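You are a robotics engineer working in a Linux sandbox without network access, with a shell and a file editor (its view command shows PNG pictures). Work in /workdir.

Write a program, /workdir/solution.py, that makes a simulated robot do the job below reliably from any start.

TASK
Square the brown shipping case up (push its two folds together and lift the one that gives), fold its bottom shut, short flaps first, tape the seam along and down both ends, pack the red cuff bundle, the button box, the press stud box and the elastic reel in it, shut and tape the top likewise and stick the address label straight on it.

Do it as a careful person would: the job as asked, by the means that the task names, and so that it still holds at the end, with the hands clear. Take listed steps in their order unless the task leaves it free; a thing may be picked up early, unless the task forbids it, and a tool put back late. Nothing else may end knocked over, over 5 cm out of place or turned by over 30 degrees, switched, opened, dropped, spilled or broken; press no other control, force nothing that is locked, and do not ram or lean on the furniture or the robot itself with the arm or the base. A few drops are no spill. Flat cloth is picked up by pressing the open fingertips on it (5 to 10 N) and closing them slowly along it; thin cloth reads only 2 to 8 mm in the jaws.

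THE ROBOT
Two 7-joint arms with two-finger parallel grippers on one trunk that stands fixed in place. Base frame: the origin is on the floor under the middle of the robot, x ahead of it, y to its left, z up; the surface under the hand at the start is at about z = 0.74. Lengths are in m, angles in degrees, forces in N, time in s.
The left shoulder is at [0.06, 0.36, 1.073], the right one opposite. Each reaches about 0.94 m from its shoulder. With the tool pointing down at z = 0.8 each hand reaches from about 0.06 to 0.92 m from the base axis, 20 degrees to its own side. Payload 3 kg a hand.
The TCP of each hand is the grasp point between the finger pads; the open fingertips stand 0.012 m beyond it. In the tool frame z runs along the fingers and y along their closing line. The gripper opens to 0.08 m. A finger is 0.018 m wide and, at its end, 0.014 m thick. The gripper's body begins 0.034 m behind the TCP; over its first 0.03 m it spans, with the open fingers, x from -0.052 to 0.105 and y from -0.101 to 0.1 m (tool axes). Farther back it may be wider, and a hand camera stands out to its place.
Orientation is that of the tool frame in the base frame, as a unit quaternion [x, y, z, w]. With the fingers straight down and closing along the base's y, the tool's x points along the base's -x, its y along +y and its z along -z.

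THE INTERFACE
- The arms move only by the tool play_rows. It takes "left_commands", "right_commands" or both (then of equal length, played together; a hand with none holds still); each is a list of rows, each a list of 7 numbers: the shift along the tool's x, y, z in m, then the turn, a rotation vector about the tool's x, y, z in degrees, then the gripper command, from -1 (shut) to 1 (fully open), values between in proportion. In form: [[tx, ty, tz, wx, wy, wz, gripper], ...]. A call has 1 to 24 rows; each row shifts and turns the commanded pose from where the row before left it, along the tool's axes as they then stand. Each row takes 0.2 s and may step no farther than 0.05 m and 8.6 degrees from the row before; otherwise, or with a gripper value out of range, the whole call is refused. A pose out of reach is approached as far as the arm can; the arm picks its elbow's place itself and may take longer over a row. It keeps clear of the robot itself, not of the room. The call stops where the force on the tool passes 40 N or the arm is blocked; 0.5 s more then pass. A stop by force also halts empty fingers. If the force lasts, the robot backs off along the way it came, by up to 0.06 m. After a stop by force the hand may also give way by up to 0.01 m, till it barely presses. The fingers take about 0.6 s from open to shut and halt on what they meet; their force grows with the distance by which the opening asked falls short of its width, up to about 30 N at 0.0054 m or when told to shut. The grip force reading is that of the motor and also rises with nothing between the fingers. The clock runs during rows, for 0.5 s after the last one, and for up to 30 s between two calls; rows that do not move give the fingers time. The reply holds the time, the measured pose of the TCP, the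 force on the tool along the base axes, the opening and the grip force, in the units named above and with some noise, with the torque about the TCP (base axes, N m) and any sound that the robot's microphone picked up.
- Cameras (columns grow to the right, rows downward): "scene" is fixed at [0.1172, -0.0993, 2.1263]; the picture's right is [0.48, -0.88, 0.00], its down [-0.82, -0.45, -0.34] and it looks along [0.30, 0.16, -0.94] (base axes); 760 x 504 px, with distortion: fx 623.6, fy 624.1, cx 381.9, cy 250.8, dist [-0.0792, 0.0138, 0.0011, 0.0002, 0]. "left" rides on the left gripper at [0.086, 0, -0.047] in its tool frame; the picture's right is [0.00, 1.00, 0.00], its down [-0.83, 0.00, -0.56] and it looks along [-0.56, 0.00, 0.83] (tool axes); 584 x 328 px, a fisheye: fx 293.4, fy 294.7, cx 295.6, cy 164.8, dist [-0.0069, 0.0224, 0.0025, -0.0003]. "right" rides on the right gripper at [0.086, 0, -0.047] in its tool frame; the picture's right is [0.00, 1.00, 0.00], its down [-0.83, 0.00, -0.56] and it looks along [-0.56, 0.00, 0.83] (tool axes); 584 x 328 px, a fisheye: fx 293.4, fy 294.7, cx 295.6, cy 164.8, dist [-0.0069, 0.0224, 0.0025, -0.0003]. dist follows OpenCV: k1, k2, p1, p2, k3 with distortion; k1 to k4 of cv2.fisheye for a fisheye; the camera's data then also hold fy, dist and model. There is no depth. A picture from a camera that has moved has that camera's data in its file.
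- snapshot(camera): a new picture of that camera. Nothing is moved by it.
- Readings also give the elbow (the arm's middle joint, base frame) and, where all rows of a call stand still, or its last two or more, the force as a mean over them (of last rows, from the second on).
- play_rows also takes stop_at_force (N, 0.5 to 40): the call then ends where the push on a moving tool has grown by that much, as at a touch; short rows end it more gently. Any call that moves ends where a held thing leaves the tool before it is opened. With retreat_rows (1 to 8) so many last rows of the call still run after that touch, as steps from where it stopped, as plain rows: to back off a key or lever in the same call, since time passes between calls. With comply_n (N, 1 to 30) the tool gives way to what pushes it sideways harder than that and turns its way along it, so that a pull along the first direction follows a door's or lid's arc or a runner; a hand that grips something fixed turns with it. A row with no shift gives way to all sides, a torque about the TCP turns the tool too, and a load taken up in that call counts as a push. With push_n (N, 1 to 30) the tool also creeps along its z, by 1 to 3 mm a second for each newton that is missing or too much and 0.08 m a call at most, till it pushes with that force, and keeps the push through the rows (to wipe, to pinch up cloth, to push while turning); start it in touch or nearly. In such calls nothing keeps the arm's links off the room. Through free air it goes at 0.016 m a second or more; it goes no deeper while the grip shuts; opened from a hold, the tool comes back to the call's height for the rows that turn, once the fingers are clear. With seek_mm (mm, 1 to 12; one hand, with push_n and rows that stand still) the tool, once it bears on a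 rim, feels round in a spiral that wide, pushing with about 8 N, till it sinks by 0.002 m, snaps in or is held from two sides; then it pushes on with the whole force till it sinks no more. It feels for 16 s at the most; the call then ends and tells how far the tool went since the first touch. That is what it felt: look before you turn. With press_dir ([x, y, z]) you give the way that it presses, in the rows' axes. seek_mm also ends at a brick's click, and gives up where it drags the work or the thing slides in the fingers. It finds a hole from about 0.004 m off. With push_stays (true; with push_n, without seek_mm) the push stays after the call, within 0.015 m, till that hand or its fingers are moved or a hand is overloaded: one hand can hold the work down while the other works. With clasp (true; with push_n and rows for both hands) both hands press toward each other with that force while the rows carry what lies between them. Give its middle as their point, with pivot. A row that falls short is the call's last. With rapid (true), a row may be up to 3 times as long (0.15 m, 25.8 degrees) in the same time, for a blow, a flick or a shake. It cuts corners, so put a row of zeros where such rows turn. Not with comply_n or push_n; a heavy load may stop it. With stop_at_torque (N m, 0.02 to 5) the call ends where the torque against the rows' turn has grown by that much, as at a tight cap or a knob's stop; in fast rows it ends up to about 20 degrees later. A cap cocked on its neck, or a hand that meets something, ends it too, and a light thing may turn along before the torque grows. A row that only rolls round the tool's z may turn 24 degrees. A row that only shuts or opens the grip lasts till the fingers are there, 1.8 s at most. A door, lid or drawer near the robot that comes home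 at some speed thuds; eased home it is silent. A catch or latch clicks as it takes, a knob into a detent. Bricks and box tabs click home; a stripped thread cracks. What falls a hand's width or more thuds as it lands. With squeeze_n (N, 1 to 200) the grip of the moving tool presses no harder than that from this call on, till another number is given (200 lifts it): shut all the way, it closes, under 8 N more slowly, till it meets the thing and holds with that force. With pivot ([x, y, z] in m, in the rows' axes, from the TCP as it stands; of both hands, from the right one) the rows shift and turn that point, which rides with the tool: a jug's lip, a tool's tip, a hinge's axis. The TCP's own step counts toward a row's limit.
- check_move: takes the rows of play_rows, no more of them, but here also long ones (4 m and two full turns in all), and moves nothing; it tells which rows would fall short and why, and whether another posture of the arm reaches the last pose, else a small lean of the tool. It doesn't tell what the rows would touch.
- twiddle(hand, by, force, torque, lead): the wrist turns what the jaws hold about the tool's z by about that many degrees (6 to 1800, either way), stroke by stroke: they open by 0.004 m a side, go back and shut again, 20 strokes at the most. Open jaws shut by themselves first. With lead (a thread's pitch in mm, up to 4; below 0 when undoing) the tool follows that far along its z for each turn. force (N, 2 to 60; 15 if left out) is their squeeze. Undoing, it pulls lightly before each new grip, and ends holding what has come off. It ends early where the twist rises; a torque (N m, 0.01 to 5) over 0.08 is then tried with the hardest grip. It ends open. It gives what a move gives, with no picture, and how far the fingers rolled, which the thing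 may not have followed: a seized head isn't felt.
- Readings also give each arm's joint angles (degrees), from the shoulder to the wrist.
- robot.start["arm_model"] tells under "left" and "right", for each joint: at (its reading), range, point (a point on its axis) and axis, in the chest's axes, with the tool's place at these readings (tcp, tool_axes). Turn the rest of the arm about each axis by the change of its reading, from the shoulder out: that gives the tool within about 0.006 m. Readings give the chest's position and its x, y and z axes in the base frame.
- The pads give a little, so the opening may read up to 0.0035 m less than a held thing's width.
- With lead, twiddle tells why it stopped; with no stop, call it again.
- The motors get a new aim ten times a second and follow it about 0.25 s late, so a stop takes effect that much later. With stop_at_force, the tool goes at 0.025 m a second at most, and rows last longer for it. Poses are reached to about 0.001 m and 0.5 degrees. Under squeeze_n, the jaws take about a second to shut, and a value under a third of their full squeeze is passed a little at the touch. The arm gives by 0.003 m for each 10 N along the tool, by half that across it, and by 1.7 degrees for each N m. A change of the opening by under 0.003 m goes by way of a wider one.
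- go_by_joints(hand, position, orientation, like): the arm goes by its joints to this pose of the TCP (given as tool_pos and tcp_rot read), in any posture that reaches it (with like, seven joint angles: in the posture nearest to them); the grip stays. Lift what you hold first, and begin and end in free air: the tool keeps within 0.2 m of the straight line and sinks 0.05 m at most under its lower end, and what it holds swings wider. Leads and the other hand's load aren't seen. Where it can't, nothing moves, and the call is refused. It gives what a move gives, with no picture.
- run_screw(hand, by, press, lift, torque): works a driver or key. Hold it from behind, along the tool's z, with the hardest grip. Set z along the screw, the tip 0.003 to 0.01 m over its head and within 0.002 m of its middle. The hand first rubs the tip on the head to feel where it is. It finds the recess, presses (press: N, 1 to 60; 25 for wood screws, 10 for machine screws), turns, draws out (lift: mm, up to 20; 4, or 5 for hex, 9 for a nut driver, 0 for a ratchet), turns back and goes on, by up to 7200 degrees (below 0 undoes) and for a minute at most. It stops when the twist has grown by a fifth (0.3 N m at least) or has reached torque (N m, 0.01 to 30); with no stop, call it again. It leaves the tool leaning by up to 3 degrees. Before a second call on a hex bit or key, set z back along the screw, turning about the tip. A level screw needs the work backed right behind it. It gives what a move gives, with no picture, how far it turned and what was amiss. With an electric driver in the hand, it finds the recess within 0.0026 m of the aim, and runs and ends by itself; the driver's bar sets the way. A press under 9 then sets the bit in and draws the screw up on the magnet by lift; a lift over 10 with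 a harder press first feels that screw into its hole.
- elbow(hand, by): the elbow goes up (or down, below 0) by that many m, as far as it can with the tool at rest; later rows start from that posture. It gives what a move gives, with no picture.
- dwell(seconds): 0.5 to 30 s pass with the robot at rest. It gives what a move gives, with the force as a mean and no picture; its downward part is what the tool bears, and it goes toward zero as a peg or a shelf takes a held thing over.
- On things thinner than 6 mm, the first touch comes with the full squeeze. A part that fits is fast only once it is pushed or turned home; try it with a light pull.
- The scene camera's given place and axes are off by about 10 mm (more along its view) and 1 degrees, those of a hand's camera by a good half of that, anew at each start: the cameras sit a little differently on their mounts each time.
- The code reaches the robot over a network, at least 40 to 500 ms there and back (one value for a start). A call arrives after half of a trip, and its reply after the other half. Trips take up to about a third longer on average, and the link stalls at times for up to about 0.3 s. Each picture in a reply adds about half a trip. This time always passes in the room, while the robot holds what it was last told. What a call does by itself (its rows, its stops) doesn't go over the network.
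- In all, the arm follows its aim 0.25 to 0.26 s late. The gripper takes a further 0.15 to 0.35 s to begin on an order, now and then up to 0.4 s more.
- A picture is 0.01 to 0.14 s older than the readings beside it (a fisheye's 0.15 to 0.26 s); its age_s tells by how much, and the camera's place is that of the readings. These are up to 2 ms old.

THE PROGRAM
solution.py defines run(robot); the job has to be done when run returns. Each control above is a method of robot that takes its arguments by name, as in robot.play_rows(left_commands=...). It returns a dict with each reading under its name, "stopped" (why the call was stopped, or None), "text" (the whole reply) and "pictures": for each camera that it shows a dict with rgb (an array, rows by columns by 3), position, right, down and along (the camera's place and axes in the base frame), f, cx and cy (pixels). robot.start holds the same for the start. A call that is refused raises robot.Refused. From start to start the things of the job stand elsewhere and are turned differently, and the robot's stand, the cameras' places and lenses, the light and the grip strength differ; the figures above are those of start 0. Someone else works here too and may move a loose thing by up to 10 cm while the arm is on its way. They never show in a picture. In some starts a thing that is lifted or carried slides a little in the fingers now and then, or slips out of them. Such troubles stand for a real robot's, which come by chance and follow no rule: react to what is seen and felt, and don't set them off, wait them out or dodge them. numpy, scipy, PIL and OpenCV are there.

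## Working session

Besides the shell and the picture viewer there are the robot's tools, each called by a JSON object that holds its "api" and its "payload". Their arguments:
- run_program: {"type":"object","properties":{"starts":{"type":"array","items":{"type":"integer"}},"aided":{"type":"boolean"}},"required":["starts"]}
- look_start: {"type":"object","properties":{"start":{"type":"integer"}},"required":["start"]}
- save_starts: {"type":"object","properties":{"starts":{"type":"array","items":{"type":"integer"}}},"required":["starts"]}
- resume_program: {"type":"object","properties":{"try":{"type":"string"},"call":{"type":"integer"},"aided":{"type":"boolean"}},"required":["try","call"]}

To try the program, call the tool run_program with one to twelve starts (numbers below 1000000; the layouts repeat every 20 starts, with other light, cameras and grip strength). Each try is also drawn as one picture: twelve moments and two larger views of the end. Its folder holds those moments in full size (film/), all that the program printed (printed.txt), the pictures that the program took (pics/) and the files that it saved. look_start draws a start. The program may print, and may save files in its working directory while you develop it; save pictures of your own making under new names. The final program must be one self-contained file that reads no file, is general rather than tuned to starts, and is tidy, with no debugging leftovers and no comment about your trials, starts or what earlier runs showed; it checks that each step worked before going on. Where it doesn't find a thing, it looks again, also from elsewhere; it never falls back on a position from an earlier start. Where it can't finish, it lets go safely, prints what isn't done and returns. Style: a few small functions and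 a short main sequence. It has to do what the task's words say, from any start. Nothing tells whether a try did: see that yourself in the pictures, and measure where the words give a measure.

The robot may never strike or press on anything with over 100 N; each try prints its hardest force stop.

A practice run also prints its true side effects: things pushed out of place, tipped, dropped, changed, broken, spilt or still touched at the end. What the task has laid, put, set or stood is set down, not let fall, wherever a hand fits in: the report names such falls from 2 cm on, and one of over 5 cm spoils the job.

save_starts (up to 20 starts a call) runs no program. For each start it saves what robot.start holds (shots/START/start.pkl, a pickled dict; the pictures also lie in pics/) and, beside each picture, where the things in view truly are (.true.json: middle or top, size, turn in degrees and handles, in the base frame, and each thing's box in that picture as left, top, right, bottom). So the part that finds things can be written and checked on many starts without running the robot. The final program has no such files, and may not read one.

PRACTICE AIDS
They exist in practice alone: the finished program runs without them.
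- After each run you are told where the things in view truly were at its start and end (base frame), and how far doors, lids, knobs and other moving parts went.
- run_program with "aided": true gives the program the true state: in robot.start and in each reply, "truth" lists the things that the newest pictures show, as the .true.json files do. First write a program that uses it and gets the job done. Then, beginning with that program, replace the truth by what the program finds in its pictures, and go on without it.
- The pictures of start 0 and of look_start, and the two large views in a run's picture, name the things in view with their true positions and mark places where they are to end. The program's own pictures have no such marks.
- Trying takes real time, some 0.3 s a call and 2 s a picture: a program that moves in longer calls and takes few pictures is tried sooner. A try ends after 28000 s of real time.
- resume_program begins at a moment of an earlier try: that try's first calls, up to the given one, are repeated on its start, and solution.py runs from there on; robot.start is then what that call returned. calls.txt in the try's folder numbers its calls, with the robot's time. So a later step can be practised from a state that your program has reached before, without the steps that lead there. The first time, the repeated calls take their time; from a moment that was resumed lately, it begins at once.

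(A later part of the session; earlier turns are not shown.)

```bash
cd /workdir && cat src/f_bench.py src/z_dev.py
```

```text
# ---------------------------------------------------------------- knowing where things are, and moving the case

class Bench:
    """What is known of the things on the table."""

    def __init__(self, arms):
        self.arms, self.place, self.edge, self.gun_home, self.taped = arms, {}, None, None, None
        self.sought = [FLAT, GUN, LABEL, TRAY, LEAFLET, *ITEMS]
        self.case, self.top, self.skew, self.flaps = None, INVERTED, 0, {SHORT: 0, LONG: 0}

    def obstacles(self):
        solids = [put(self.place[thing], solid) for thing, solid in BULK if thing in self.place]
        return [ConvexHull(solid).equations for solid in BODY + solids]

    def missing(self):
        return [thing for thing in self.sought if thing not in self.place]

    def forget(self, *things):
        self.place = {thing: frame for thing, frame in self.place.items() if thing not in things}

    def done_with(self, thing):
        self.forget(thing)
        self.sought.remove(thing)

    def survey(self):
        """Finds all whose place is not known; looks again from other places for what is missed."""
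        arms, views = self.arms, []
        for numbers in ((0, 1, 2), (3, 4, 5)):
            if not self.missing():
                return
            arms.swing({hand: [overview(hand, k) for k in numbers] for hand in HANDS})
            for k in numbers:
                arms.move({hand: [overview(hand, k)] for hand in HANDS})
                views += arms.look(*HANDS)
            if not arms.mounts:
                arms.tables = {hand: table_colour([v for v in views if v.hand == hand]) for hand in HANDS}
                arms.mounts = calibrate(views, arms.tables)
                views = [v.correct(arms.mounts[v.hand], arms.tables[v.hand]) for v in views]
                self.edge = front_edge(views)
            for thing in self.missing():
                self.find(views, thing)
        check(not self.missing(), 'I cannot find the ' + ', '.join(thing.name for thing in self.missing()))

    def find(self, views, thing):
        """Items are sought in the tray and on the way from there to the case, away from what looks alike."""
        def allowed(grid):
            if thing not in ITEMS:
                return grid[..., 0] > self.edge
            middles = [self.place[TRAY]] + [self.case] * (self.top == UPRIGHT)
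            others = {GUN: .17, LABEL: .1, **{item: .04 for item in ITEMS if thing is REEL}}
            return (np.any([near(middle, .26)(grid) for middle in middles], 0)
                    & ~np.any([near(self.place[other], others[other])(grid) for other in others if other in self.place], 0))
        hands = ['right'] if thing in (GUN, LABEL) else HANDS if thing in (FLAT, LEAFLET) else ['left']
        if thing not in ITEMS or TRAY in self.place:
            frame = locate([v for v in views if v.hand in hands], thing, allowed)
            if frame is not None:
                self.place[thing] = frame

    def confirm(self, thing, *hands):
        """Looks again from close by, since things get moved."""
        frame, tint = refit(self.arms.look(*hands), thing, self.place[thing])
        if tint < thing.least or apart(frame, self.place[thing])[0] > .015:
            self.forget(thing, *[TRAY, *ITEMS] * (thing in ITEMS))
            raise Trouble(f'the {thing.name} is not where I saw it')
        self.place[thing] = frame
        return frame

    def outline(self, frame=np.eye(4), skew=None):
        return case_solids(frame, self.top, skew or self.skew, self.flaps[SHORT], self.flaps[LONG])

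    def find_case(self, pair=None, ways=None):
        """Brings the hands over two opposite sides of the standing case, ready for ways(frame), and measures it."""
        for higher in (0, .05, 0, .1, 0):
            before, height = self.case, self.top + higher
            over = viewing(shift(before[:3, 3]), LONG, height) if pair is None else viewing(before, pair, height)
            self.arms.swing(joined(over, ways(before)) if ways else over)
            if self.measure(self.arms.look(*HANDS)) and apart(before, self.case)[0] < .03:
                return
        raise Trouble('I cannot make out the case')

    def measure(self, views):
        """Fits the case's edges, from its last place and from where its colour is; true if the result is clear."""
        known, taped = vec(*planar(self.case), self.skew), self.flaps[LONG] == 90
        rough = fit(views, card, lambda x: self.outline(spot(*x[:3]), x[3]), known, (.01, .01, 4, 12 * (abs(self.skew - 90) > 15)), .08)[0]
        fits = [fit_edges(views, lambda x: case_solids(spot(*x[:3]), self.top, x[3], x[4:6], x[6:]),
                          vec(*start, *np.repeat([self.flaps[SHORT], self.flaps[LONG]], 2)), (.004, .004, 2, 3, *[.1 if taped else 6] * 4))
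                for start in (known, rough)]
        (other, dull), (x, sharp) = sorted(fits, key=lambda found: found[1])
        self.case, good = spot(*x[:3]), sharp > .33 and (sharp > dull + .08 or np.hypot(*(x - other)[:2]) < .012)
        if good:
            self.skew = x[3]
        if good and not taped:
            self.flaps = {SHORT: x[4:6].mean(), LONG: x[6:].mean()}
        return good

    def spot_for(self, moves, yaws, load):
        """The best spot for the case for moves(frame), if need be where it is now."""
        def option(frame):
            distance, angle = apart(frame, self.case)
            angle = min(angle, 180 - angle)
            if put(frame, brick((-.11, .11), (-.075, .075), (0,)))[:, 0].min() > self.edge + .005:
                effort = 4 * (distance + angle > 1e-3) + 10 * distance + angle / 45
                return frame, effort + 250 * overhang(put(frame, load)), moves(frame), put(frame, load)

        def overhang(points):
            """How far the upright case reaches into the room that a hand needs over the items."""
            items = [self.place[item][:3, 3] for item in ITEMS if item in self.place and self.top == UPRIGHT]
            return max([0] + [.11 - np.hypot(*(points - middle).T[:2]).min() for middle in items])
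        middle = (self.place[TRAY][1, 3] + self.place[GUN][1, 3]) / 2
        frames = [spot(self.edge + x, middle + y, yaw) for x in np.arange(.1, .35, .04) for y in np.arange(-.18, .19, .04) for yaw in yaws]
        return best_spot(frames + [self.case, self.case @ turn(UP, 180)], option, (.04, .04, 15), self.obstacles())

    def settle(self, moves, yaws, load):
        """Carries the case to a spot that suits moves(frame): by a flap if they stand, else between the hands."""
        def handling(frame):
            return joined(viewing(frame, LONG, self.top), paired(frame, LONG, [clasping(self.top - .027, .03)]))
        goal = self.spot_for(lambda frame: [*moves(frame), handling(frame)], yaws, skeleton(load))
        if apart(goal, self.case)[0] + abs(sind(yaw_of(goal) - yaw_of(self.case))) > 1e-4:
            (self.carry_by_flap if abs(self.flaps[LONG]) < 12 and abs(self.flaps[SHORT]) < 30 else self.carry_by_walls)(goal)
        self.case = goal

    def carry_by_walls(self, goal):
        arms, height = self.arms, self.top - .027

        def ways(frame, off, up=0):
            return paired(frame, LONG, [clasping(height + up, off)])
        self.find_case(LONG, lambda frame: joined(ways(frame, 0), ways(goal, 0)))
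        self.clasp(ways(self.case, .03, .09), ways(self.case, .018), ways(self.case, -.005))
        start, end = (sides(frame, LONG)['left'] for frame in (self.case, goal))
        frames = [start, *blend(start, end, count(start, end, .02, 5))]
        arms.move({hand: [lifted(f, .005) @ turn(UP, side) @ clasping(height, -.005) for f in frames]
                   for hand, side in zip(HANDS, (0, 180))}, step=.021, swivel=5.1)
        self.case = goal
        arms.move(joined(ways(goal, -.005, -.001), ways(goal, .02)), step=.005)
        arms.move(ways(goal, .04, .15))

    def clasp(self, above, beside, pressed):
        arms = self.arms
        arms.grip = dict.fromkeys(HANDS, 1.)
        arms.move(above)
        arms.move(beside, step=.02, still=3)
        free = arms.force('left') - arms.force('right')
        arms.move(pressed, step=.005, still=3)
        squeeze = (arms.force('left') - arms.force('right') - free) @ sides(self.case, LONG)['left'][:3, 0] / 2
        check(squeeze > 4, 'the hands did not meet the case')

    def carry_by_flap(self, goal):
        def way(hand, side, camera, flip):
            grip = turn(UP, side) @ pinching(self.top, self.skew, 0) @ turn(UP, camera)
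            start, end = self.case @ grip, goal @ turn(UP, flip) @ grip
            return {hand: [raised(hand, start), start, lifted(start, .008), lifted(end, .008), end]}
        choices = [(hand, *angles) for hand in HANDS for angles in itertools.product((0, 180), repeat=3)]
        turns = [apart(self.case, goal @ turn(UP, choice[3]))[1] for choice in choices]
        choice = best([(c, a / 30, [way(*c)], NOTHING) for c, a in zip(choices, turns)], self.obstacles())[0]
        check(choice, 'I cannot reach a flap')
        hand, (_, start, *rest) = choice[0], way(*choice)[choice[0]]
        self.arms.park(*[other for other in HANDS if other != hand])
        self.pinch(hand, start, rest)
        hold = inv(start) @ self.case
        try:
            self.arms.go(hand, *rest, step=.015, swivel=4)
        finally:
            self.case = spot(*planar(self.arms.aim[hand] @ hold))
        self.unpinch(hand)

    def pinch(self, hand, pose, later):
        arms = self.arms
        arms.open(hand, .05)
        arms.swing({hand: [pose, *later]})
        arms.go(hand, lifted(pose, .06))
        arms.go(hand, pose, step=.012)
        check(.0015 < arms.jaws(hand, 0) < .008, 'the fingers missed the flap')

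    def unpinch(self, hand):
        held = self.arms.gap(hand)
        self.arms.jaws(hand, .03)
        self.arms.by(hand, .08 * UP)
        check(held > .0015, 'the case slipped from the fingers')

    def let_go(self):
        """Sets down what a hand still holds, and draws both hands back and up."""
        arms = self.arms
        for hand in HANDS:
            if arms.grip[hand] == -1 and arms.gap(hand) > .0015:
                arms.by(hand, (TABLE + .015 - arms.aim[hand][2, 3]) * UP, step=.005, stop_at_force=4)
                arms.jaws(hand, arms.gap(hand) + .015)
        low = [hand for hand in HANDS if arms.aim[hand][2, 3] < TABLE + self.top + .1]
        if low:
            with contextlib.suppress(OutOfReach):
                arms.move({hand: [arms.aim[hand] @ shift(0, 0, -.05)] for hand in low}, step=.012)
        arms.rise(*HANDS)


# ---------------------------------------------------------------- development only
import builtins, pickle, sys, time, traceback, base64
np.set_printoptions(precision=4, suppress=True, linewidth=170)
TRUTH = {}
def log(*a):
    for name in ('log.txt', 'trace.txt'):
        with open(name, 'a') as f: builtins.print(*a, file=f)
class Spy:
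    def __init__(s, robot, n=0):
        s.r, s.start, s.Refused, s.n = robot, robot.start, robot.Refused, n; s.keep(robot.start)
    def keep(s, rep):
        s.last = rep if 't' in rep else s.last
        for t in rep.get('truth') or []: TRUTH[t['name']] = t
        return rep
    def __getattr__(s, name):
        def call(**kw):
            s.n += 1
            try: rep = s.keep(getattr(s.r, name)(**kw))
            except s.Refused as e:
                log('  REFUSED', s.n, name, e, kw.get('hand'), np.round(kw.get('position', 0), 2), np.round(kw.get('like', 0)), s.last.get(kw.get('hand', 'left') + '_joint angles')); raise
            f = sys._getframe(1); where = []
            while f and f.f_code.co_name != 'run':
                if f.f_code.co_name not in ('move', 'go', 'by', 'look', '<listcomp>', '<dictcomp>', 'spy_find', 'spy_confirm', 'attempt', 'spy_attempt', 'spy_look', 'spy_roll'): where.append(f'{f.f_code.co_name}:{f.f_lineno}')
                f = f.f_back
            if name != 'snapshot':
                with open('joints.pkl', 'ab') as o: pickle.dump((s.n, name, kw, {k: v for k, v in rep.items() if k not in ('pictures', 'truth')}), o)
            extra = [l[:150] for l in rep['text'].split('\n') if (':' not in l[:22] and 'allow a turn' not in l) or l.startswith('heard')]
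            with open('trace.txt', 'a') as o:
                if name == 'snapshot':
                    builtins.print(s.n, 'snap', kw['camera'], where[:1], state(rep.get('truth')), file=o)
                else:
                    hs = [h for h in HANDS if h + '_commands' in kw or kw.get('hand') == h or name == 'dwell']
                    builtins.print(s.n, f"{rep['t']:.0f}s", '<'.join(where[:2]), *[f"{h[0]} {np.round(rep[h + '_tool_pos'], 3)} F{np.array(rep[h + '_force'])} T{np.linalg.norm(rep[h + '_ft_torque']):.2f} g{rep[h + '_finger_gap']} m{np.min([np.array(rep[h + '_joint angles']) - np.degrees(LIMITS[:, 0]), np.degrees(LIMITS[:, 1]) - rep[h + '_joint angles']]):.0f}" for h in hs], *extra, file=o)
            if PEEK and name != 'snapshot':
                T = {}
                for c in PEEK: s.n += 1; T.update({t['name']: t for t in s.r.snapshot(camera=c).get('truth') or []})
                with open('trace.txt', 'a') as o: builtins.print('      peek', state(T.values()), [t['centre'] for n, t in T.items() if n.endswith('back wall')], file=o)
            return rep
        return call
def state(truth):
    s = ''
    for t in truth or []:
        n = t['name']
        if n == 'brown shipping case' or n == 'address label' and t['tilt'] + abs(t['centre'][2] - .815) > .002: s += f" {n[-5:]} {t['centre']} {t['yaw']} {t['tilt']};"
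        elif 'now' in t and (abs(t['now']) > 1.5 and 'wall' not in n or 'wall' in n and 'w=' not in s): s += ' ' + ''.join(w[0] if w not in ('back', 'bottom') else w[:2] for w in n.split()[3:]) + f"={t['now']:g}"
    return s
SEEN = []
def spy_look(self, *hands, look=Arms.look):
    TRUTH.clear(); views = look(self, *hands); SEEN[:] = views; return views
Arms.look = spy_look
def true_case():
    W = {n.split()[3]: t for n, t in TRUTH.items() if n.endswith('wall')}; c = TRUTH.get('brown shipping case')
    if c: W['front'] = c
    for a, b in (('front', 'back'), ('left', 'right')):
        if a in W and b in W: return (np.array(W[a]['centre']) + W[b]['centre']) / 2, c['yaw'] if c else None
    return None, None
def spy_find(self, pair=None, ways=None, find=Bench.find_case):
    before = (self.case, self.top, self.skew, dict(self.flaps))
    try: find(self, pair, ways)
    finally:
        P, yaw = true_case(); err = '' if P is None else f"err {put(inv(self.case), P)[:2] * -1000} " + ('' if yaw is None else f'{(yaw_of(self.case) - yaw + 90) % 180 - 90:.1f}')
        log('  case', planar(self.case), f'skew {self.skew:.0f} flaps {self.flaps[SHORT]:.0f} {self.flaps[LONG]:.0f} moved {apart(before[0], self.case)[0] * 1000:.0f}', err, '|', state(TRUTH.values()).split(';')[-1])
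        with open('cases.pkl', 'ab') as f: pickle.dump((before, [(v.hand, v.gap, v.pose, cv2.imencode('.png', v.rgb)[1], v.focal, v.centre, v.lens) for v in SEEN], self.arms.tables, dict(TRUTH)), f)
Bench.find_case = spy_find
def spy_refit(views, thing, frame, refit=refit):
    new, tint = refit(views, thing, frame)
    if len(views) < 3: log(f'  refit {thing.name} tint {tint:.2f}', planar(inv(frame) @ new))
    return new, tint
refit = spy_refit
def spy_best(options, obstacles, best=best):
    t = time.process_time(); w, s = best(options, obstacles); log(f'  best of {len(options)}:', planar(w) if isinstance(w, np.ndarray) else w, f'{s:.0f} cpu {time.process_time() - t:.0f}'); return w, s
best = spy_best
def dump(bench, k, n):
    a = bench.arms; S = dict(k=k, n=n, place={t.name: T for t, T in bench.place.items()}, sought=[t.name for t in bench.sought],
        bench={key: v for key, v in vars(bench).items() if key not in ('arms', 'place', 'sought')}, arms={key: v for key, v in vars(a).items() if key not in ('robot', 'now')})
    with open('states.pkl', 'ab') as f: pickle.dump(S, f)
def restore(bench, S):
    N = {t.name: t for t in bench.sought}; bench.place = {N[n]: T for n, T in S['place'].items()}; bench.sought = [N[n] for n in S['sought']]
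    vars(bench).update(S['bench']); vars(bench.arms).update(S['arms'])
def inspect(bench):
    a = bench.arms; a.park('left')
    for side in (0, 180):
        T = bench.case @ turn(UP, side) @ shift(.135, 0, bench.top + .17) @ leaning(0)
        try: a.swing({'right': [T]}); a.go('right', T); log('  end view', a.robot.n + 2); a.look('right')
        except Trouble as e: log('  no end view', e)
    a.rise('right')
def spy_roll(self, *places, roll=Taping.roll, **kw):
    h = roll(self, *places, **kw); log('    roll', np.round(places[-1], 3), kw.get('twist', ''), h, 'call', self.arms.robot.n); return h
Taping.roll = spy_roll
def spy_fit(views, tint, solids, x, steps, slack=.03, f=fit):
    x, t = f(views, tint, solids, x, steps, slack)
    if sys._getframe(1).f_code.co_name != 'refit': log('    fit', sys._getframe(1).f_code.co_name, np.round(x, 3), f'{t:.2f}')
    return x, t
fit = spy_fit
def print(*a):
    e = sys.exc_info()[1]
    log('TROUBLE' if e else 'SAID', *a, [f'{f.name}:{f.lineno}' for f in traceback.extract_tb(e.__traceback__)][1:] if e else '', 'call', ROBOT[0].n)
    builtins.print(*a)
ROBOT = []
def spy_edges(*a, f=fit_edges):
    x, w = f(*a); log('    edges', np.round(x[3:]), f'{w:.2f}'); return x, w
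fit_edges = spy_edges
RESUME, LAST, PEEK, ENDS, ALL = None, 99, [], 1, STEPS
def spy_attempt(bench, name, *a, f=attempt):
    k, robot = [s[0] for s in ALL].index(name), ROBOT[0]
    if RESUME and name == STEPS[0][0]: restore(bench, pickle.loads(base64.b64decode(RESUME)))
    dump(bench, k, robot.n); log(f"#{k} {name} (call {robot.n}, t {robot.last['t']:.0f})")
    try:
        ok = f(bench, name, *a)
        if ok and a[0] is tape and ENDS: inspect(bench)
    except Exception: log(traceback.format_exc()); return False
    if ok and name == STEPS[-1][0]: dump(bench, k + 1, robot.n)
    return ok
attempt = spy_attempt
def run(robot, real=run):
    global STEPS
    S = pickle.loads(base64.b64decode(RESUME)) if RESUME else dict(k=0, n=0)
    robot = Spy(robot, S['n']); ROBOT[:] = [robot]; STEPS = ALL[S['k']:LAST]
    real(robot)
    log('end', robot.n, robot.last['t'], 'grip', robot.last['left_grip_force'], robot.last['right_grip_force'])
    robot.snapshot(camera='scene')
```

```bash
cd /workdir && sed -n 1,290p src/g_job.py
```

```text
# ---------------------------------------------------------------- squaring up

RIM = np.mgrid[-.11:.261:.037, -.125:.126:.05, .01:.02:.02].reshape(3, -1).T


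def opening(flat):
    return joined(at_folds(flat, 0, -.012, .1), at_folds(flat, 0, -.012), at_folds(flat, 52, 0))


def flat_spot(bench, effort, moves):
    """Where the flat case should lie for moves(frame); it stays where it is if that will do."""
    flat = bench.place[FLAT]

    def option(frame):
        distance, angle = apart(frame, flat)
        if put(frame, brick((-.11, .11), (-.05, .05), (0,)))[:, 0].min() > bench.edge:
            return frame, effort * ((distance + angle > 1e-3) + 5 * distance + angle / 50), moves(frame), put(frame, RIM)
    frames = [spot(flat[0, 3] + dx, flat[1, 3] + dy, yaw) for dx in np.arange(-6, 7) * .02 for dy in np.arange(-10, 11) * .02
              for yaw in (yaw_of(flat), -105, -90, -75)]
    return best_spot(frames, option, (.02, .02, 15), bench.obstacles())


def slide_clear(bench):
    """Drags the flat case to where the hands can get at its folds."""
    arms, press = bench.arms, shift(.075, 0, .022) @ leaning(0)
    for _ in range(3):
        goal = flat_spot(bench, 5, lambda frame: [opening(frame)])
        if np.allclose(goal, bench.place[FLAT], atol=.004):
            return
        arms.open('right', .08)
        arms.park('left')
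        arms.swing({'right': [bench.place[FLAT] @ press, goal @ press]})
        arms.go('right', lifted(bench.place[FLAT] @ press, .12))
        flat = bench.confirm(FLAT, 'right')
        arms.go('right', lifted(flat @ press, .02))
        check(arms.go('right', lifted(flat @ press, -.008), stop_at_force=3), 'the flat case is not there')
        arms.go('right', *[arms.aim['right']] * 5, goal @ inv(flat) @ arms.aim['right'], step=.009, swivel=2, push_n=8)
        arms.trust('right')
        arms.by('right', .2 * UP)
        bench.place[FLAT] = refit(arms.look('right'), FLAT, goal)[0]


def look_at_folds(bench, skew):
    """Measures the lying case, and how far its walls have opened."""
    x, tint = fit(bench.arms.look(*HANDS), card, lambda x: case_solids(lying(spot(*x[:3]), x[3]), INVERTED, x[3], 0, 0),
                  vec(*planar(bench.place[FLAT]), skew), (.004, .004, 2, 4))
    check(tint > .4, 'I cannot make out the case')
    bench.place[FLAT], bench.skew = spot(*x[:3]), x[3]


def open_case(bench):
    """Pushes the two folds together and lifts the right one; between the hands the case is slid to a handy spot."""
    arms = bench.arms
    slide_clear(bench)
    goal = flat_spot(bench, 1.5, lambda frame: [at_folds(frame, 42, 0), {'right': entering(frame, 20)}])
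    arms.grip = dict.fromkeys(HANDS, -1.)
    arms.swing(joined(opening(bench.place[FLAT]), at_folds(goal, 52, 0)))
    arms.move(at_folds(bench.place[FLAT], 0, -.012, .14))
    flat = bench.confirm(FLAT, *HANDS)
    arms.move(at_folds(flat, 2, -.012, .03))
    check(not arms.move(at_folds(flat, 2, -.012), stop_at_force=8), 'a fingertip came down on something')
    arms.go('left', *at_folds(flat, 2, 0)['left'], step=.004)
    check(arms.go('right', *at_folds(flat, 2, .02)['right'], step=.003, stop_at_force=4), 'the folds are not where I saw them')
    slack = (inv(flat) @ arms.aim['right'])[0, 3] - (inv(flat) @ at_folds(flat, 2, 0)['right'][0])[0, 3]

    def work(frames, steps, **options):
        arms.move(joined(*[at_folds(frame, angle, squeeze, 0, slack) for frame in frames for angle, squeeze in steps]), **options)
    work([flat], [(2, .011)], step=.003)
    work([flat], [(7, .011), (12, .009), (22, .004)], step=.006, still=3)
    if (arms.force('right') - arms.force('left')) @ flat[:3, 0] > 2 * 14:
        work([flat], [(12, .004), (2, .002), (2, -.012)], step=.006)
        raise Trouble('the fold did not give')
    work([flat], [(32, .002), (42, .001)], step=.006)
    work(blend(flat, goal, count(flat, goal, .007, 1.5)), [(42, .001)], step=.015)
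    bench.place[FLAT] = goal
    work([goal], [(52, .0005)], step=.006)
    arms.wait(6)
    work([goal], [(42, 0), (32, 0), (22, -.001), (17, -.012)], step=.006)
    arms.move(at_folds(goal, 17, -.02, .17))
    look_at_folds(bench, 20)
    check(bench.skew > 11, 'the case did not open')


def stand_case(bench):
    """Takes the opened case by a bottom flap and stands it up, bottom upward; the hand keeps holding it."""
    arms, flat, skew = bench.arms, bench.place[FLAT], bench.skew
    swept = skeleton([case_solids(sheared(np.eye(4), a), INVERTED, a, 0, 0)[0] for a in (skew, 45, 75, 105, OVERBENT)])

    def moves(square):
        holds = [sheared(square, a) @ pinching(INVERTED, a, -.04) for a in np.linspace(skew, OVERBENT, 4)]
        pushes = squaring_way(square, skew)
        return [{'right': entering(flat, skew)[:2] + rolling(flat, skew, sheared(square, skew))[::3] + holds},
                {'left': pushes[:3] + pushes[7::3]}]
    bench.case = flat
    goal = sheared(bench.spot_for(moves, (-105, -90, -75, -60), swept), skew)
    entry, way = entering(flat, skew), rolling(flat, skew, goal)
    arms.open('right', .05)
    arms.park('left')
    arms.swing({'right': entry + way})
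    arms.go('right', *entry[:2], step=.03)
    arms.go('right', *entry[2:], step=.01)
    check(.0015 < arms.jaws('right', 0) < .012, 'the fingers missed the flap')
    arms.go('right', *way[1:], step=.015, swivel=4)
    check(arms.gap('right') > .0015, 'the case slipped from the fingers')
    check(arms.by('right', -.03 * UP, step=.004, stop_at_force=5), 'the case did not come to stand')
    arms.by('right', -.002 * UP)
    bench.case = goal
    bench.done_with(FLAT)


def raise_case(bench):
    """Opens the flat case, unless an earlier attempt has left it open, and stands it up."""
    if bench.skew > 11:
        bench.arms.swing(at_folds(bench.place[FLAT], 17, -.02, .17))
        look_at_folds(bench, bench.skew)
    if bench.skew <= 11:
        open_case(bench)
    stand_case(bench)


def square_case(bench):
    """Bends the walls' creases well past square, since card springs back."""
    arms, square, skew = bench.arms, bench.case @ inv(sheared(np.eye(4), bench.skew)), bench.skew
    if arms.gap('right') > .012 or arms.aim['right'][2, 3] > HIGH - .05:
        arms.park('left')
        bench.pinch('right', bench.case @ pinching(INVERTED, skew, -.04), [])
    hold, way = arms.aim['right'], squaring_way(square, skew)

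    def holding_at(angles):
        return [shift(.075 * (cosd(a) - cosd(skew)) * square[:3, 0]) @ hold for a in angles]
    arms.open('left', 0)
    arms.swing({'left': way})
    arms.go('left', *way[:3], step=.025)
    bench.case, bench.skew = square, 75
    arms.move({'left': way[3:], 'right': holding_at(np.linspace(skew, OVERBENT, 14))}, step=.007)
    arms.wait(5)
    arms.move({'left': [squaring(square, a) for a in (120, 100, 90)], 'right': holding_at((120, 100, 90))}, step=.008)
    arms.go('left', squaring(square, 90, .03), step=.01)
    arms.by('left', -.03 * square[:3, 0] + .15 * UP)
    arms.by('right', .012 * UP, step=.004, still=5)
    arms.by('right', -.03 * UP, step=.004, stop_at_force=3)
    bench.skew = 92
    bench.unpinch('right')
    bench.find_case()
    check(abs(bench.skew - 90) < 15, 'the case is not square')


# ---------------------------------------------------------------- flaps

FOLDS = {SHORT: (145, 83, 30), LONG: (92, 45, 15)}


def make_room_for_flaps(bench):
    top = bench.top
    parts = [(pair, sparse(way)) for pair in (LONG, SHORT)
             for way in (fold_way(top, pair, -82 if top == UPRIGHT else -68, *FOLDS[pair][:2]), spread_way(top, pair, 0, -115))]

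    def moves(frame):
        stow = [{'left': [lifted(frame @ stowing(item), .17), frame @ stowing(item)]} for item in ITEMS if top == UPRIGHT]
        return [joined(viewing(frame, pair, top), paired(frame, pair, way)) for pair, way in parts] + stow
    bench.settle(moves, range(-90, 90, 15), case_solids(np.eye(4), top, 90, -110, -115))


def hold_flaps(arms, seconds):
    """Bent flaps are held for a while, so that their creases set."""
    arms.wait(seconds)
    check(min(np.linalg.norm(arms.force(hand)) for hand in HANDS) > 1.8, 'a flap slipped from under the fingers')


def spread(bench, pair, angle, seconds):
    """Bends two opposite flaps outward."""
    arms, top = bench.arms, bench.top
    arms.grip = dict.fromkeys(HANDS, -1.)
    bench.find_case(pair, lambda frame: paired(frame, pair, sparse(spread_way(top, pair, 0, angle))))
    over, down, out, back = (paired(bench.case, pair, part) for part in spread_way(top, pair, bench.flaps[pair], angle))
    arms.move(over, step=.035)
    arms.move(down, step=.015)
    arms.move(out, step=.008)
    bench.flaps[pair] = .56 * angle
    hold_flaps(arms, seconds)
    arms.move(back, step=.015)


def fold(bench, pair):
    """Folds two opposite flaps in. The short ones go well past level; the long ones creep past their edges."""
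    arms, top, (last, rest, seconds) = bench.arms, bench.top, FOLDS[pair]

    def way():
        return fold_way(top, pair, min(bench.flaps[pair] - 10, -12), last, rest)
    arms.grip = dict.fromkeys(HANDS, -1. if pair == SHORT else 1.)
    bench.find_case(pair, lambda frame: paired(frame, pair, sparse(way())))
    check(pair == SHORT or bench.flaps[SHORT] > 77, 'the short flaps have sprung back')
    down, up, tipping, inward, back = (paired(bench.case, pair, part) for part in way())
    arms.move(down, step=.025)
    arms.move(up, step=.007)
    bench.flaps[pair] = -15
    arms.move(tipping, step=.005 if pair == SHORT else .0007)
    arms.move(inward, step=.005)
    bench.flaps[pair] = rest
    hold_flaps(arms, seconds)
    arms.move(back, step=.01)


def fold_shut(bench):
    """Short flaps first; the long ones are spread to let the hands in."""
    if bench.flaps[LONG] > -45:
        make_room_for_flaps(bench)
        spread(bench, LONG, -105, 1)
    fold(bench, SHORT)
    fold(bench, LONG)


def open_top(bench):
    make_room_for_flaps(bench)
    spread(bench, LONG, -118, 15)
    spread(bench, SHORT, -112, 2)
    bench.find_case()
    check(max(bench.flaps.values()) < -50, 'the flaps are in the way')
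    bench.arms.park('right')


def turn_over(bench):
    """Rolls the case end over end between the hands."""
    arms = bench.arms

    def way(frame):
        return joined(flipping(frame, [0], .088, .03), flipping(frame, range(0, 181, 30), .18, 0), flipping(frame, [180], .09, .03))
    bench.settle(lambda frame: [joined(viewing(frame, LONG, INVERTED), way(frame))], range(-45, 46, 15), bench.outline())
    bench.find_case(LONG, way)
    case = bench.case
    bench.clasp(flipping(case, [0], .2, .03), flipping(case, [0], .088, .018), flipping(case, [0], .088, -.0055))
    arms.move(joined(flipping(case, range(0, 181, 10), .18, -.0055), flipping(case, [180], .105, -.0055)), step=.015, swivel=5)
    arms.move(flipping(case, [180], .0905, -.0055), step=.003)
    bench.top, bench.flaps = UPRIGHT, {SHORT: 0, LONG: 0}
    arms.move(flipping(case, [180], .0905, .02), step=.005)
    arms.move(flipping(case, [180], .3, .06))
    bench.find_case()


# ---------------------------------------------------------------- taping

def gun_handle(bench):
    return bench.place[GUN] @ GUN_ROLLER @ gun_grip()


def take_gun(bench, later):
    """Grips the gun's handle with the palm resting on it, and lifts it."""
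    arms = bench.arms
    arms.park('left')
    arms.open('right', .052)
    arms.swing({'right': [gun_handle(bench), *later]})
    for height in (.2, .08):
        arms.go('right', lifted(gun_handle(bench), height))
        bench.confirm(GUN, 'right')
    grip = gun_handle(bench)
    bench.gun_home = grip if bench.gun_home is None else bench.gun_home
    bench.forget(GUN)
    arms.go('right', lifted(grip, .025), step=.02)
    arms.go('right', lifted(grip, .004), step=.005)
    check(abs(arms.jaws('right', 0) - .022) < .003, 'the fingers missed the handle of the tape gun')
    arms.jaws('right', .026)
    arms.go('right', grip, step=.002)
    arms.jaws('right', 0)
    arms.by('right', .03 * UP, step=.005)
    arms.go('right', lifted(grip, bench.top + .27), step=.03)
    check(arms.gap('right') > .015, 'the tape gun slipped from the fingers')


def put_gun_back(bench):
    arms, high = bench.arms, lifted(bench.gun_home, bench.top + .27)
    arms.rise('left')
    check(arms.gap('right') > .015, 'the tape gun slipped from the fingers')
    arms.by('right', max(0, high[2, 3] - arms.aim['right'][2, 3]) * UP, step=.03)
    arms.go('right', high, lifted(bench.gun_home, .04), step=.035, swivel=6)
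    arms.go('right', lifted(bench.gun_home, -.006), step=.004, stop_at_force=3)
    arms.jaws('right', .052)
    arms.by('right', .12 * UP)
    bench.place[GUN] = bench.gun_home @ inv(GUN_ROLLER @ gun_grip())
    bench.confirm(GUN, 'right')


def tape(bench):
    """Fetches the gun, tapes the seam along and down both ends, and puts the gun back where it lay."""
    if bench.taped != bench.top:
        tape_seam(bench)
    elif not np.allclose(gun_handle(bench), bench.gun_home, atol=.015):
        take_gun(bench, [bench.gun_home])
        put_gun_back(bench)
```

```bash
cd /workdir && sed -n 290,560p src/g_job.py
```

```text
        put_gun_back(bench)
    bench.gun_home = None


def tape_seam(bench):
    arms, top = bench.arms, bench.top

    def carry(frame):
        high = lifted(gun_handle(bench), top + .27)
        return [high, *[frame @ T @ gun_grip() for T in taping(top)], high]

    def moves(frame):
        (ahead, rim), way = (frame @ T for T in holding(top)), carry(frame)
        return [{'right': way}, {'left': [ahead, ahead, rim, rim, rim], 'right': way[2:7]}]
    bench.settle(moves, range(-195, -89, 15), bench.outline())
    bench.find_case()
    check(bench.flaps[LONG] > 25, 'the long flaps have sprung back')
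    way = carry(bench.case)
    take_gun(bench, way)
    try:
        arms.go('right', *way[1:3], step=.03, swivel=5)
        run = Taping(bench)
        run.first_end()
        run.seam()
        bench.flaps = {SHORT: 90, LONG: 90}
        run.last_end()
        bench.taped = top
    finally:
        put_gun_back(bench)


class Taping:
    """The gun's run over the case, while the left hand holds that down. Tape is heard ripping off the roll wherever
    the roller presses it on. The roller would hook on the case's edges, so it passes them in the air."""

    def __init__(self, bench):
        self.arms, self.case, self.top, self.again = bench.arms, bench.case, bench.top, bench.flaps[LONG] == 90
        self.ahead, self.rim = (self.case @ T for T in holding(self.top))

    def grip(self, *place, twist=0):
        return self.case @ gun_on(self.top, *place) @ gun_grip(twist)

    def roll(self, *places, twist=0, step=.005):
        """Takes the gun through these places; gives what was heard."""
        self.arms.heard = []
        self.arms.go('right', *[self.grip(*place, twist=twist) for place in places], step=step, swivel=2.5)
        return self.arms.heard

    def land(self, place, direction, force):
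        """Presses the roller on; gives how far off the surface it then ought to be."""
        went, felt = self.arms.press('right', self.grip(*place, .001), direction, force, .018)
        check(felt > 2, 'the roller did not meet the case')
        return .001 - went

    def hold(self, pose):
        self.arms.go('left', lifted(pose, .06 if pose is self.ahead else .015))
        check(self.arms.press('left', lifted(pose, -.003 * (pose is self.ahead)), -UP, 20, .012)[1] > 10, 'the case is not under my hand')

    def first_end(self):
        """The hand twists the handle in its jaws, which press the roller on like a spring."""
        self.arms.open('left', .08)
        self.arms.swing({'left': [self.ahead, self.rim]})
        self.hold(self.ahead)
        low, twists = (0, FIRST_LEAN, -TAIL, -.002), (0, 1.5, 3, 5, 8, 12, 17, 22, 27)
        twist = next((t for t in twists if 'rip' in self.roll(low, twist=t) or self.again and t > 5), None)
        check(twist is not None, 'the tape did not start')
        self.roll(low, twist=twist + 1)
        self.roll((0, FIRST_LEAN, -.01, -.002), twist=twist + 4)
        self.roll((0, FIRST_LEAN, -.01, .004))

    def change_hold(self):
        arms, aside = self.arms, shift(.03 * self.case[:3, 0] - .1 * self.case[:3, 1] + .05 * UP)
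        arms.by('left', .03 * UP, step=.008)
        try:
            arms.go('left', aside @ self.ahead, lifted(self.rim, .06))
        except OutOfReach:
            arms.park('left')
            arms.swing({'left': [aside @ self.rim, self.rim]})
            arms.go('left', aside @ self.rim)
        self.hold(self.rim)

    def seam(self):
        self.roll(*[(slope, TOP_LEAN, 0, .007) for slope in (20, 55)], (90, TOP_LEAN, -.1, .006), step=.008)
        off = self.land((90, TOP_LEAN, -.1), -UP, 8)
        heard = self.roll((90, TOP_LEAN, -.04, off))
        self.change_hold()
        heard = heard + self.roll((90, TOP_LEAN, .102, off))
        self.roll((90, TOP_LEAN, .104, off + .009))
        check(heard.count('rip') > 4 or self.again, 'the tape did not run along the seam')

    def last_end(self):
        """Rolls down the wall, then tips the gun and presses till its blade cuts the tape."""
        self.roll(*[(slope, np.interp(slope, [95, 180], [20, LAST_LEAN]), 0, .008) for slope in (95, 115, 135, 160, 180)],
                  (180, LAST_LEAN, .015, .007), step=.009)
        self.arms.heard = []
        off = self.land((180, LAST_LEAN, .015), -self.case[:3, 0], 5.5)
        heard = self.arms.heard
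        for depth in np.arange(TAIL + .004, min(.067, self.top - .049), .006):
            heard = heard + self.roll((180, LAST_LEAN, depth, off))
            if 'snap' in heard:
                break
        self.roll((180, 50, depth, off + .001), step=.009)
        for k in range(6):
            if 'snap' in self.roll((180, CUT_LEAN + 1 - .8 * k, depth, off - .003 * k), step=.006):
                break
        self.roll((180, CUT_LEAN, TAIL, .025), step=.009)
        self.arms.go('right', self.case @ taping(self.top)[-1] @ gun_grip(), step=.03, swivel=5)
        check(heard.count('rip') > 1 or self.again, 'the tape did not go down the end')


# ---------------------------------------------------------------- packing and labelling

def pick(bench, item):
    """Takes the item up in the left hand; gives the pose where it was gripped."""
    arms, width = bench.arms, ITEMS[item][0]

    def grip(yaw):
        return bench.place[item] @ turn(UP, yaw) @ picking(item)
    others = [put(bench.place[thing], solid) for thing, solid in BULK if thing in bench.place and thing not in (item, TRAY)]
    yaw = best([(yaw, 0, [{'left': [grip(yaw), lifted(grip(yaw), .06)]}], NOTHING) for yaw in range(0, 360, 30 if item is REEL else 180)],
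               [ConvexHull(solid).equations for solid in others + bench.outline(bench.case)])[0]
    check(yaw is not None, f'I cannot reach the {item.name}')
    arms.open('left', width + .016)
    arms.swing({'left': [grip(yaw)]})
    arms.go('left', lifted(grip(yaw), .08))
    bench.confirm(item, 'left')
    hold = grip(yaw)
    arms.go('left', lifted(hold, .035), step=.02)
    bench.forget(item)
    check(not arms.go('left', hold, step=.006, stop_at_force=5), 'the fingers came down on something')
    check(.03 < arms.jaws('left', 0) < width + .012, f'the fingers missed the {item.name}')
    arms.go('left', lifted(hold, .2), step=.025)
    return hold


def lower(arms, pose):
    """Brings the item in the left hand down till it touches; true if that is at the pose."""
    arms.go('left', lifted(pose, .09), step=.035)
    arms.go('left', lifted(pose, -.008), step=.005, stop_at_force=3)
    return arms.aim['left'][2, 3] < pose[2, 3] + .02


def release(arms):
    arms.jaws('left', arms.gap('left') + .007)
    arms.by('left', .17 * UP, step=.025)


def pack(bench, item):
    """Sets an item on the floor of the case; one that does not get down there goes back to the tray."""
    arms, drop = bench.arms, bench.case @ stowing(item)
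    if item in bench.place and (abs(put(inv(bench.case), bench.place[item][:3, 3])[:2]) < (HALF[SHORT], HALF[LONG])).all():
        bench.done_with(item)
    if item not in bench.sought:
        return
    hold = pick(bench, item)
    arms.swing({'left': [lifted(drop, .17), drop]})
    check(arms.gap('left') > .03, f'the {item.name} slipped from the fingers')
    bench.done_with(item)
    if not lower(arms, drop):
        bench.sought.append(item)
        arms.by('left', .17 * UP, step=.025)
        arms.swing({'left': [hold]})
        lower(arms, hold)
    release(arms)
    check(item not in bench.sought, f'the {item.name} did not go in')


def label(bench):
    """The right hand lays the label on one top flap; the left presses it on while the right lets go."""
    arms = bench.arms

    def target(frame):
        return frame @ shift(0, .037, UPRIGHT)

    def moves(frame):
        over, touch, down, *dabs = (target(frame) @ T for T in laying() + dabbing(0))
        return [{'right': [over, touch, down]}, {'left': dabs}, {'right': [down], 'left': dabs[:1]}]
    if LABEL in bench.sought:
        bench.settle(moves, range(15, 136, 15), bench.outline())
        bench.find_case()
        peel_label(bench)
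    if arms.grip['right'] == -1:
        over, *lay = (target(bench.case) @ T for T in laying())
        arms.swing({'right': [over, *lay]})
        arms.go('right', over, step=.025)
        arms.go('right', *lay, step=.006, swivel=3)
    press_label(arms, target(bench.case))
    inspect_label(bench, target(bench.case))


def peel_label(bench):
    arms = bench.arms
    arms.park('left')
    arms.open('right', .038)
    arms.swing({'right': [bench.place[LABEL] @ T for T in peeling()]})
    arms.go('right', bench.place[LABEL] @ peeling()[0], step=.03)
    feeder = bench.confirm(LABEL, 'right')
    _, before, under, bent, off, high = (feeder @ T for T in peeling())
    arms.go('right', before, step=.02)
    arms.go('right', under, step=.008)
    arms.go('right', bent, step=.003, still=2)
    with contextlib.suppress(Trouble):  # the jolt of jaws that shut on the stiff label does no harm
        arms.jaws('right', 0)
    arms.go('right', off, step=.003)
    arms.go('right', high, step=.015)
    check(refit(arms.look('right'), LABEL, feeder)[1] < LABEL.least, 'the address label stayed on its feeder')
    bench.done_with(LABEL)


def press_label(arms, place):
    arms.open('left', .03)
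    arms.swing({'left': [place @ T for T in dabbing(0)]})
    for over, touch in zip(dabbing(.045), dabbing(.001)):
        arms.go('left', place @ over, step=.03)
        check(arms.press('left', place @ touch, -UP, 9, .012)[1] > 4, 'the case is not under my hand')
        if arms.aim['right'][2, 3] < place[2, 3] + .05:
            arms.jaws('right', .008)
            arms.by('right', -.04 * place[:3, 0], step=.003)
            arms.park('right')
        arms.go('left', place @ over, step=.012)


def inspect_label(bench, place):
    bench.arms.swing(viewing(shift(bench.case[:3, 3]), LONG, UPRIGHT))
    x, tint = fit(bench.arms.look(*HANDS), white, lambda x: [put(lifted(spot(*x), UPRIGHT - LABEL.height), LABEL.solids[0])],
                  planar(place), (.004, .004, 4))
    check(tint > .1 and apart(spot(*x), place)[1] < 8, 'the address label does not lie straight on the case')


# ---------------------------------------------------------------- the job

STEPS = [('open the case and stand it up', raise_case), ('square the case', square_case),
         ('fold the bottom shut', fold_shut), ('tape the bottom', tape), ('turn the case over', turn_over), ('open the top', open_top),
         *[('pack the ' + item.name, pack, item) for item in ITEMS],
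         ('fold the top shut', fold_shut), ('tape the top', tape), ('stick the address label on', label)]


def recover(bench):
    """Frees the hands and looks afresh at the case."""
    bench.let_go()
    if FLAT in bench.sought:
        bench.forget(FLAT)
    else:
        bench.find_case()
    bench.arms.park(*HANDS)


def attempt(bench, name, step, *arguments):
    """Tries a step up to three times; true if it worked."""
    for again in range(3):
        try:
            if again:
                recover(bench)
            bench.survey()
            step(bench, *arguments)
            return True
        except (Trouble, bench.arms.robot.Refused) as trouble:
            print(f'Trying to {name}: {trouble}')
    return False


def run(robot):
    bench = Bench(Arms(robot))
    left = list(itertools.dropwhile(lambda step: attempt(bench, *step), STEPS))
    with contextlib.suppress(Trouble, robot.Refused):
        bench.let_go()
        bench.arms.park(*HANDS)
    print('Not done: ' + ', '.join(name for name, *_ in left) if left else 'The case is packed, taped and labelled.')
```

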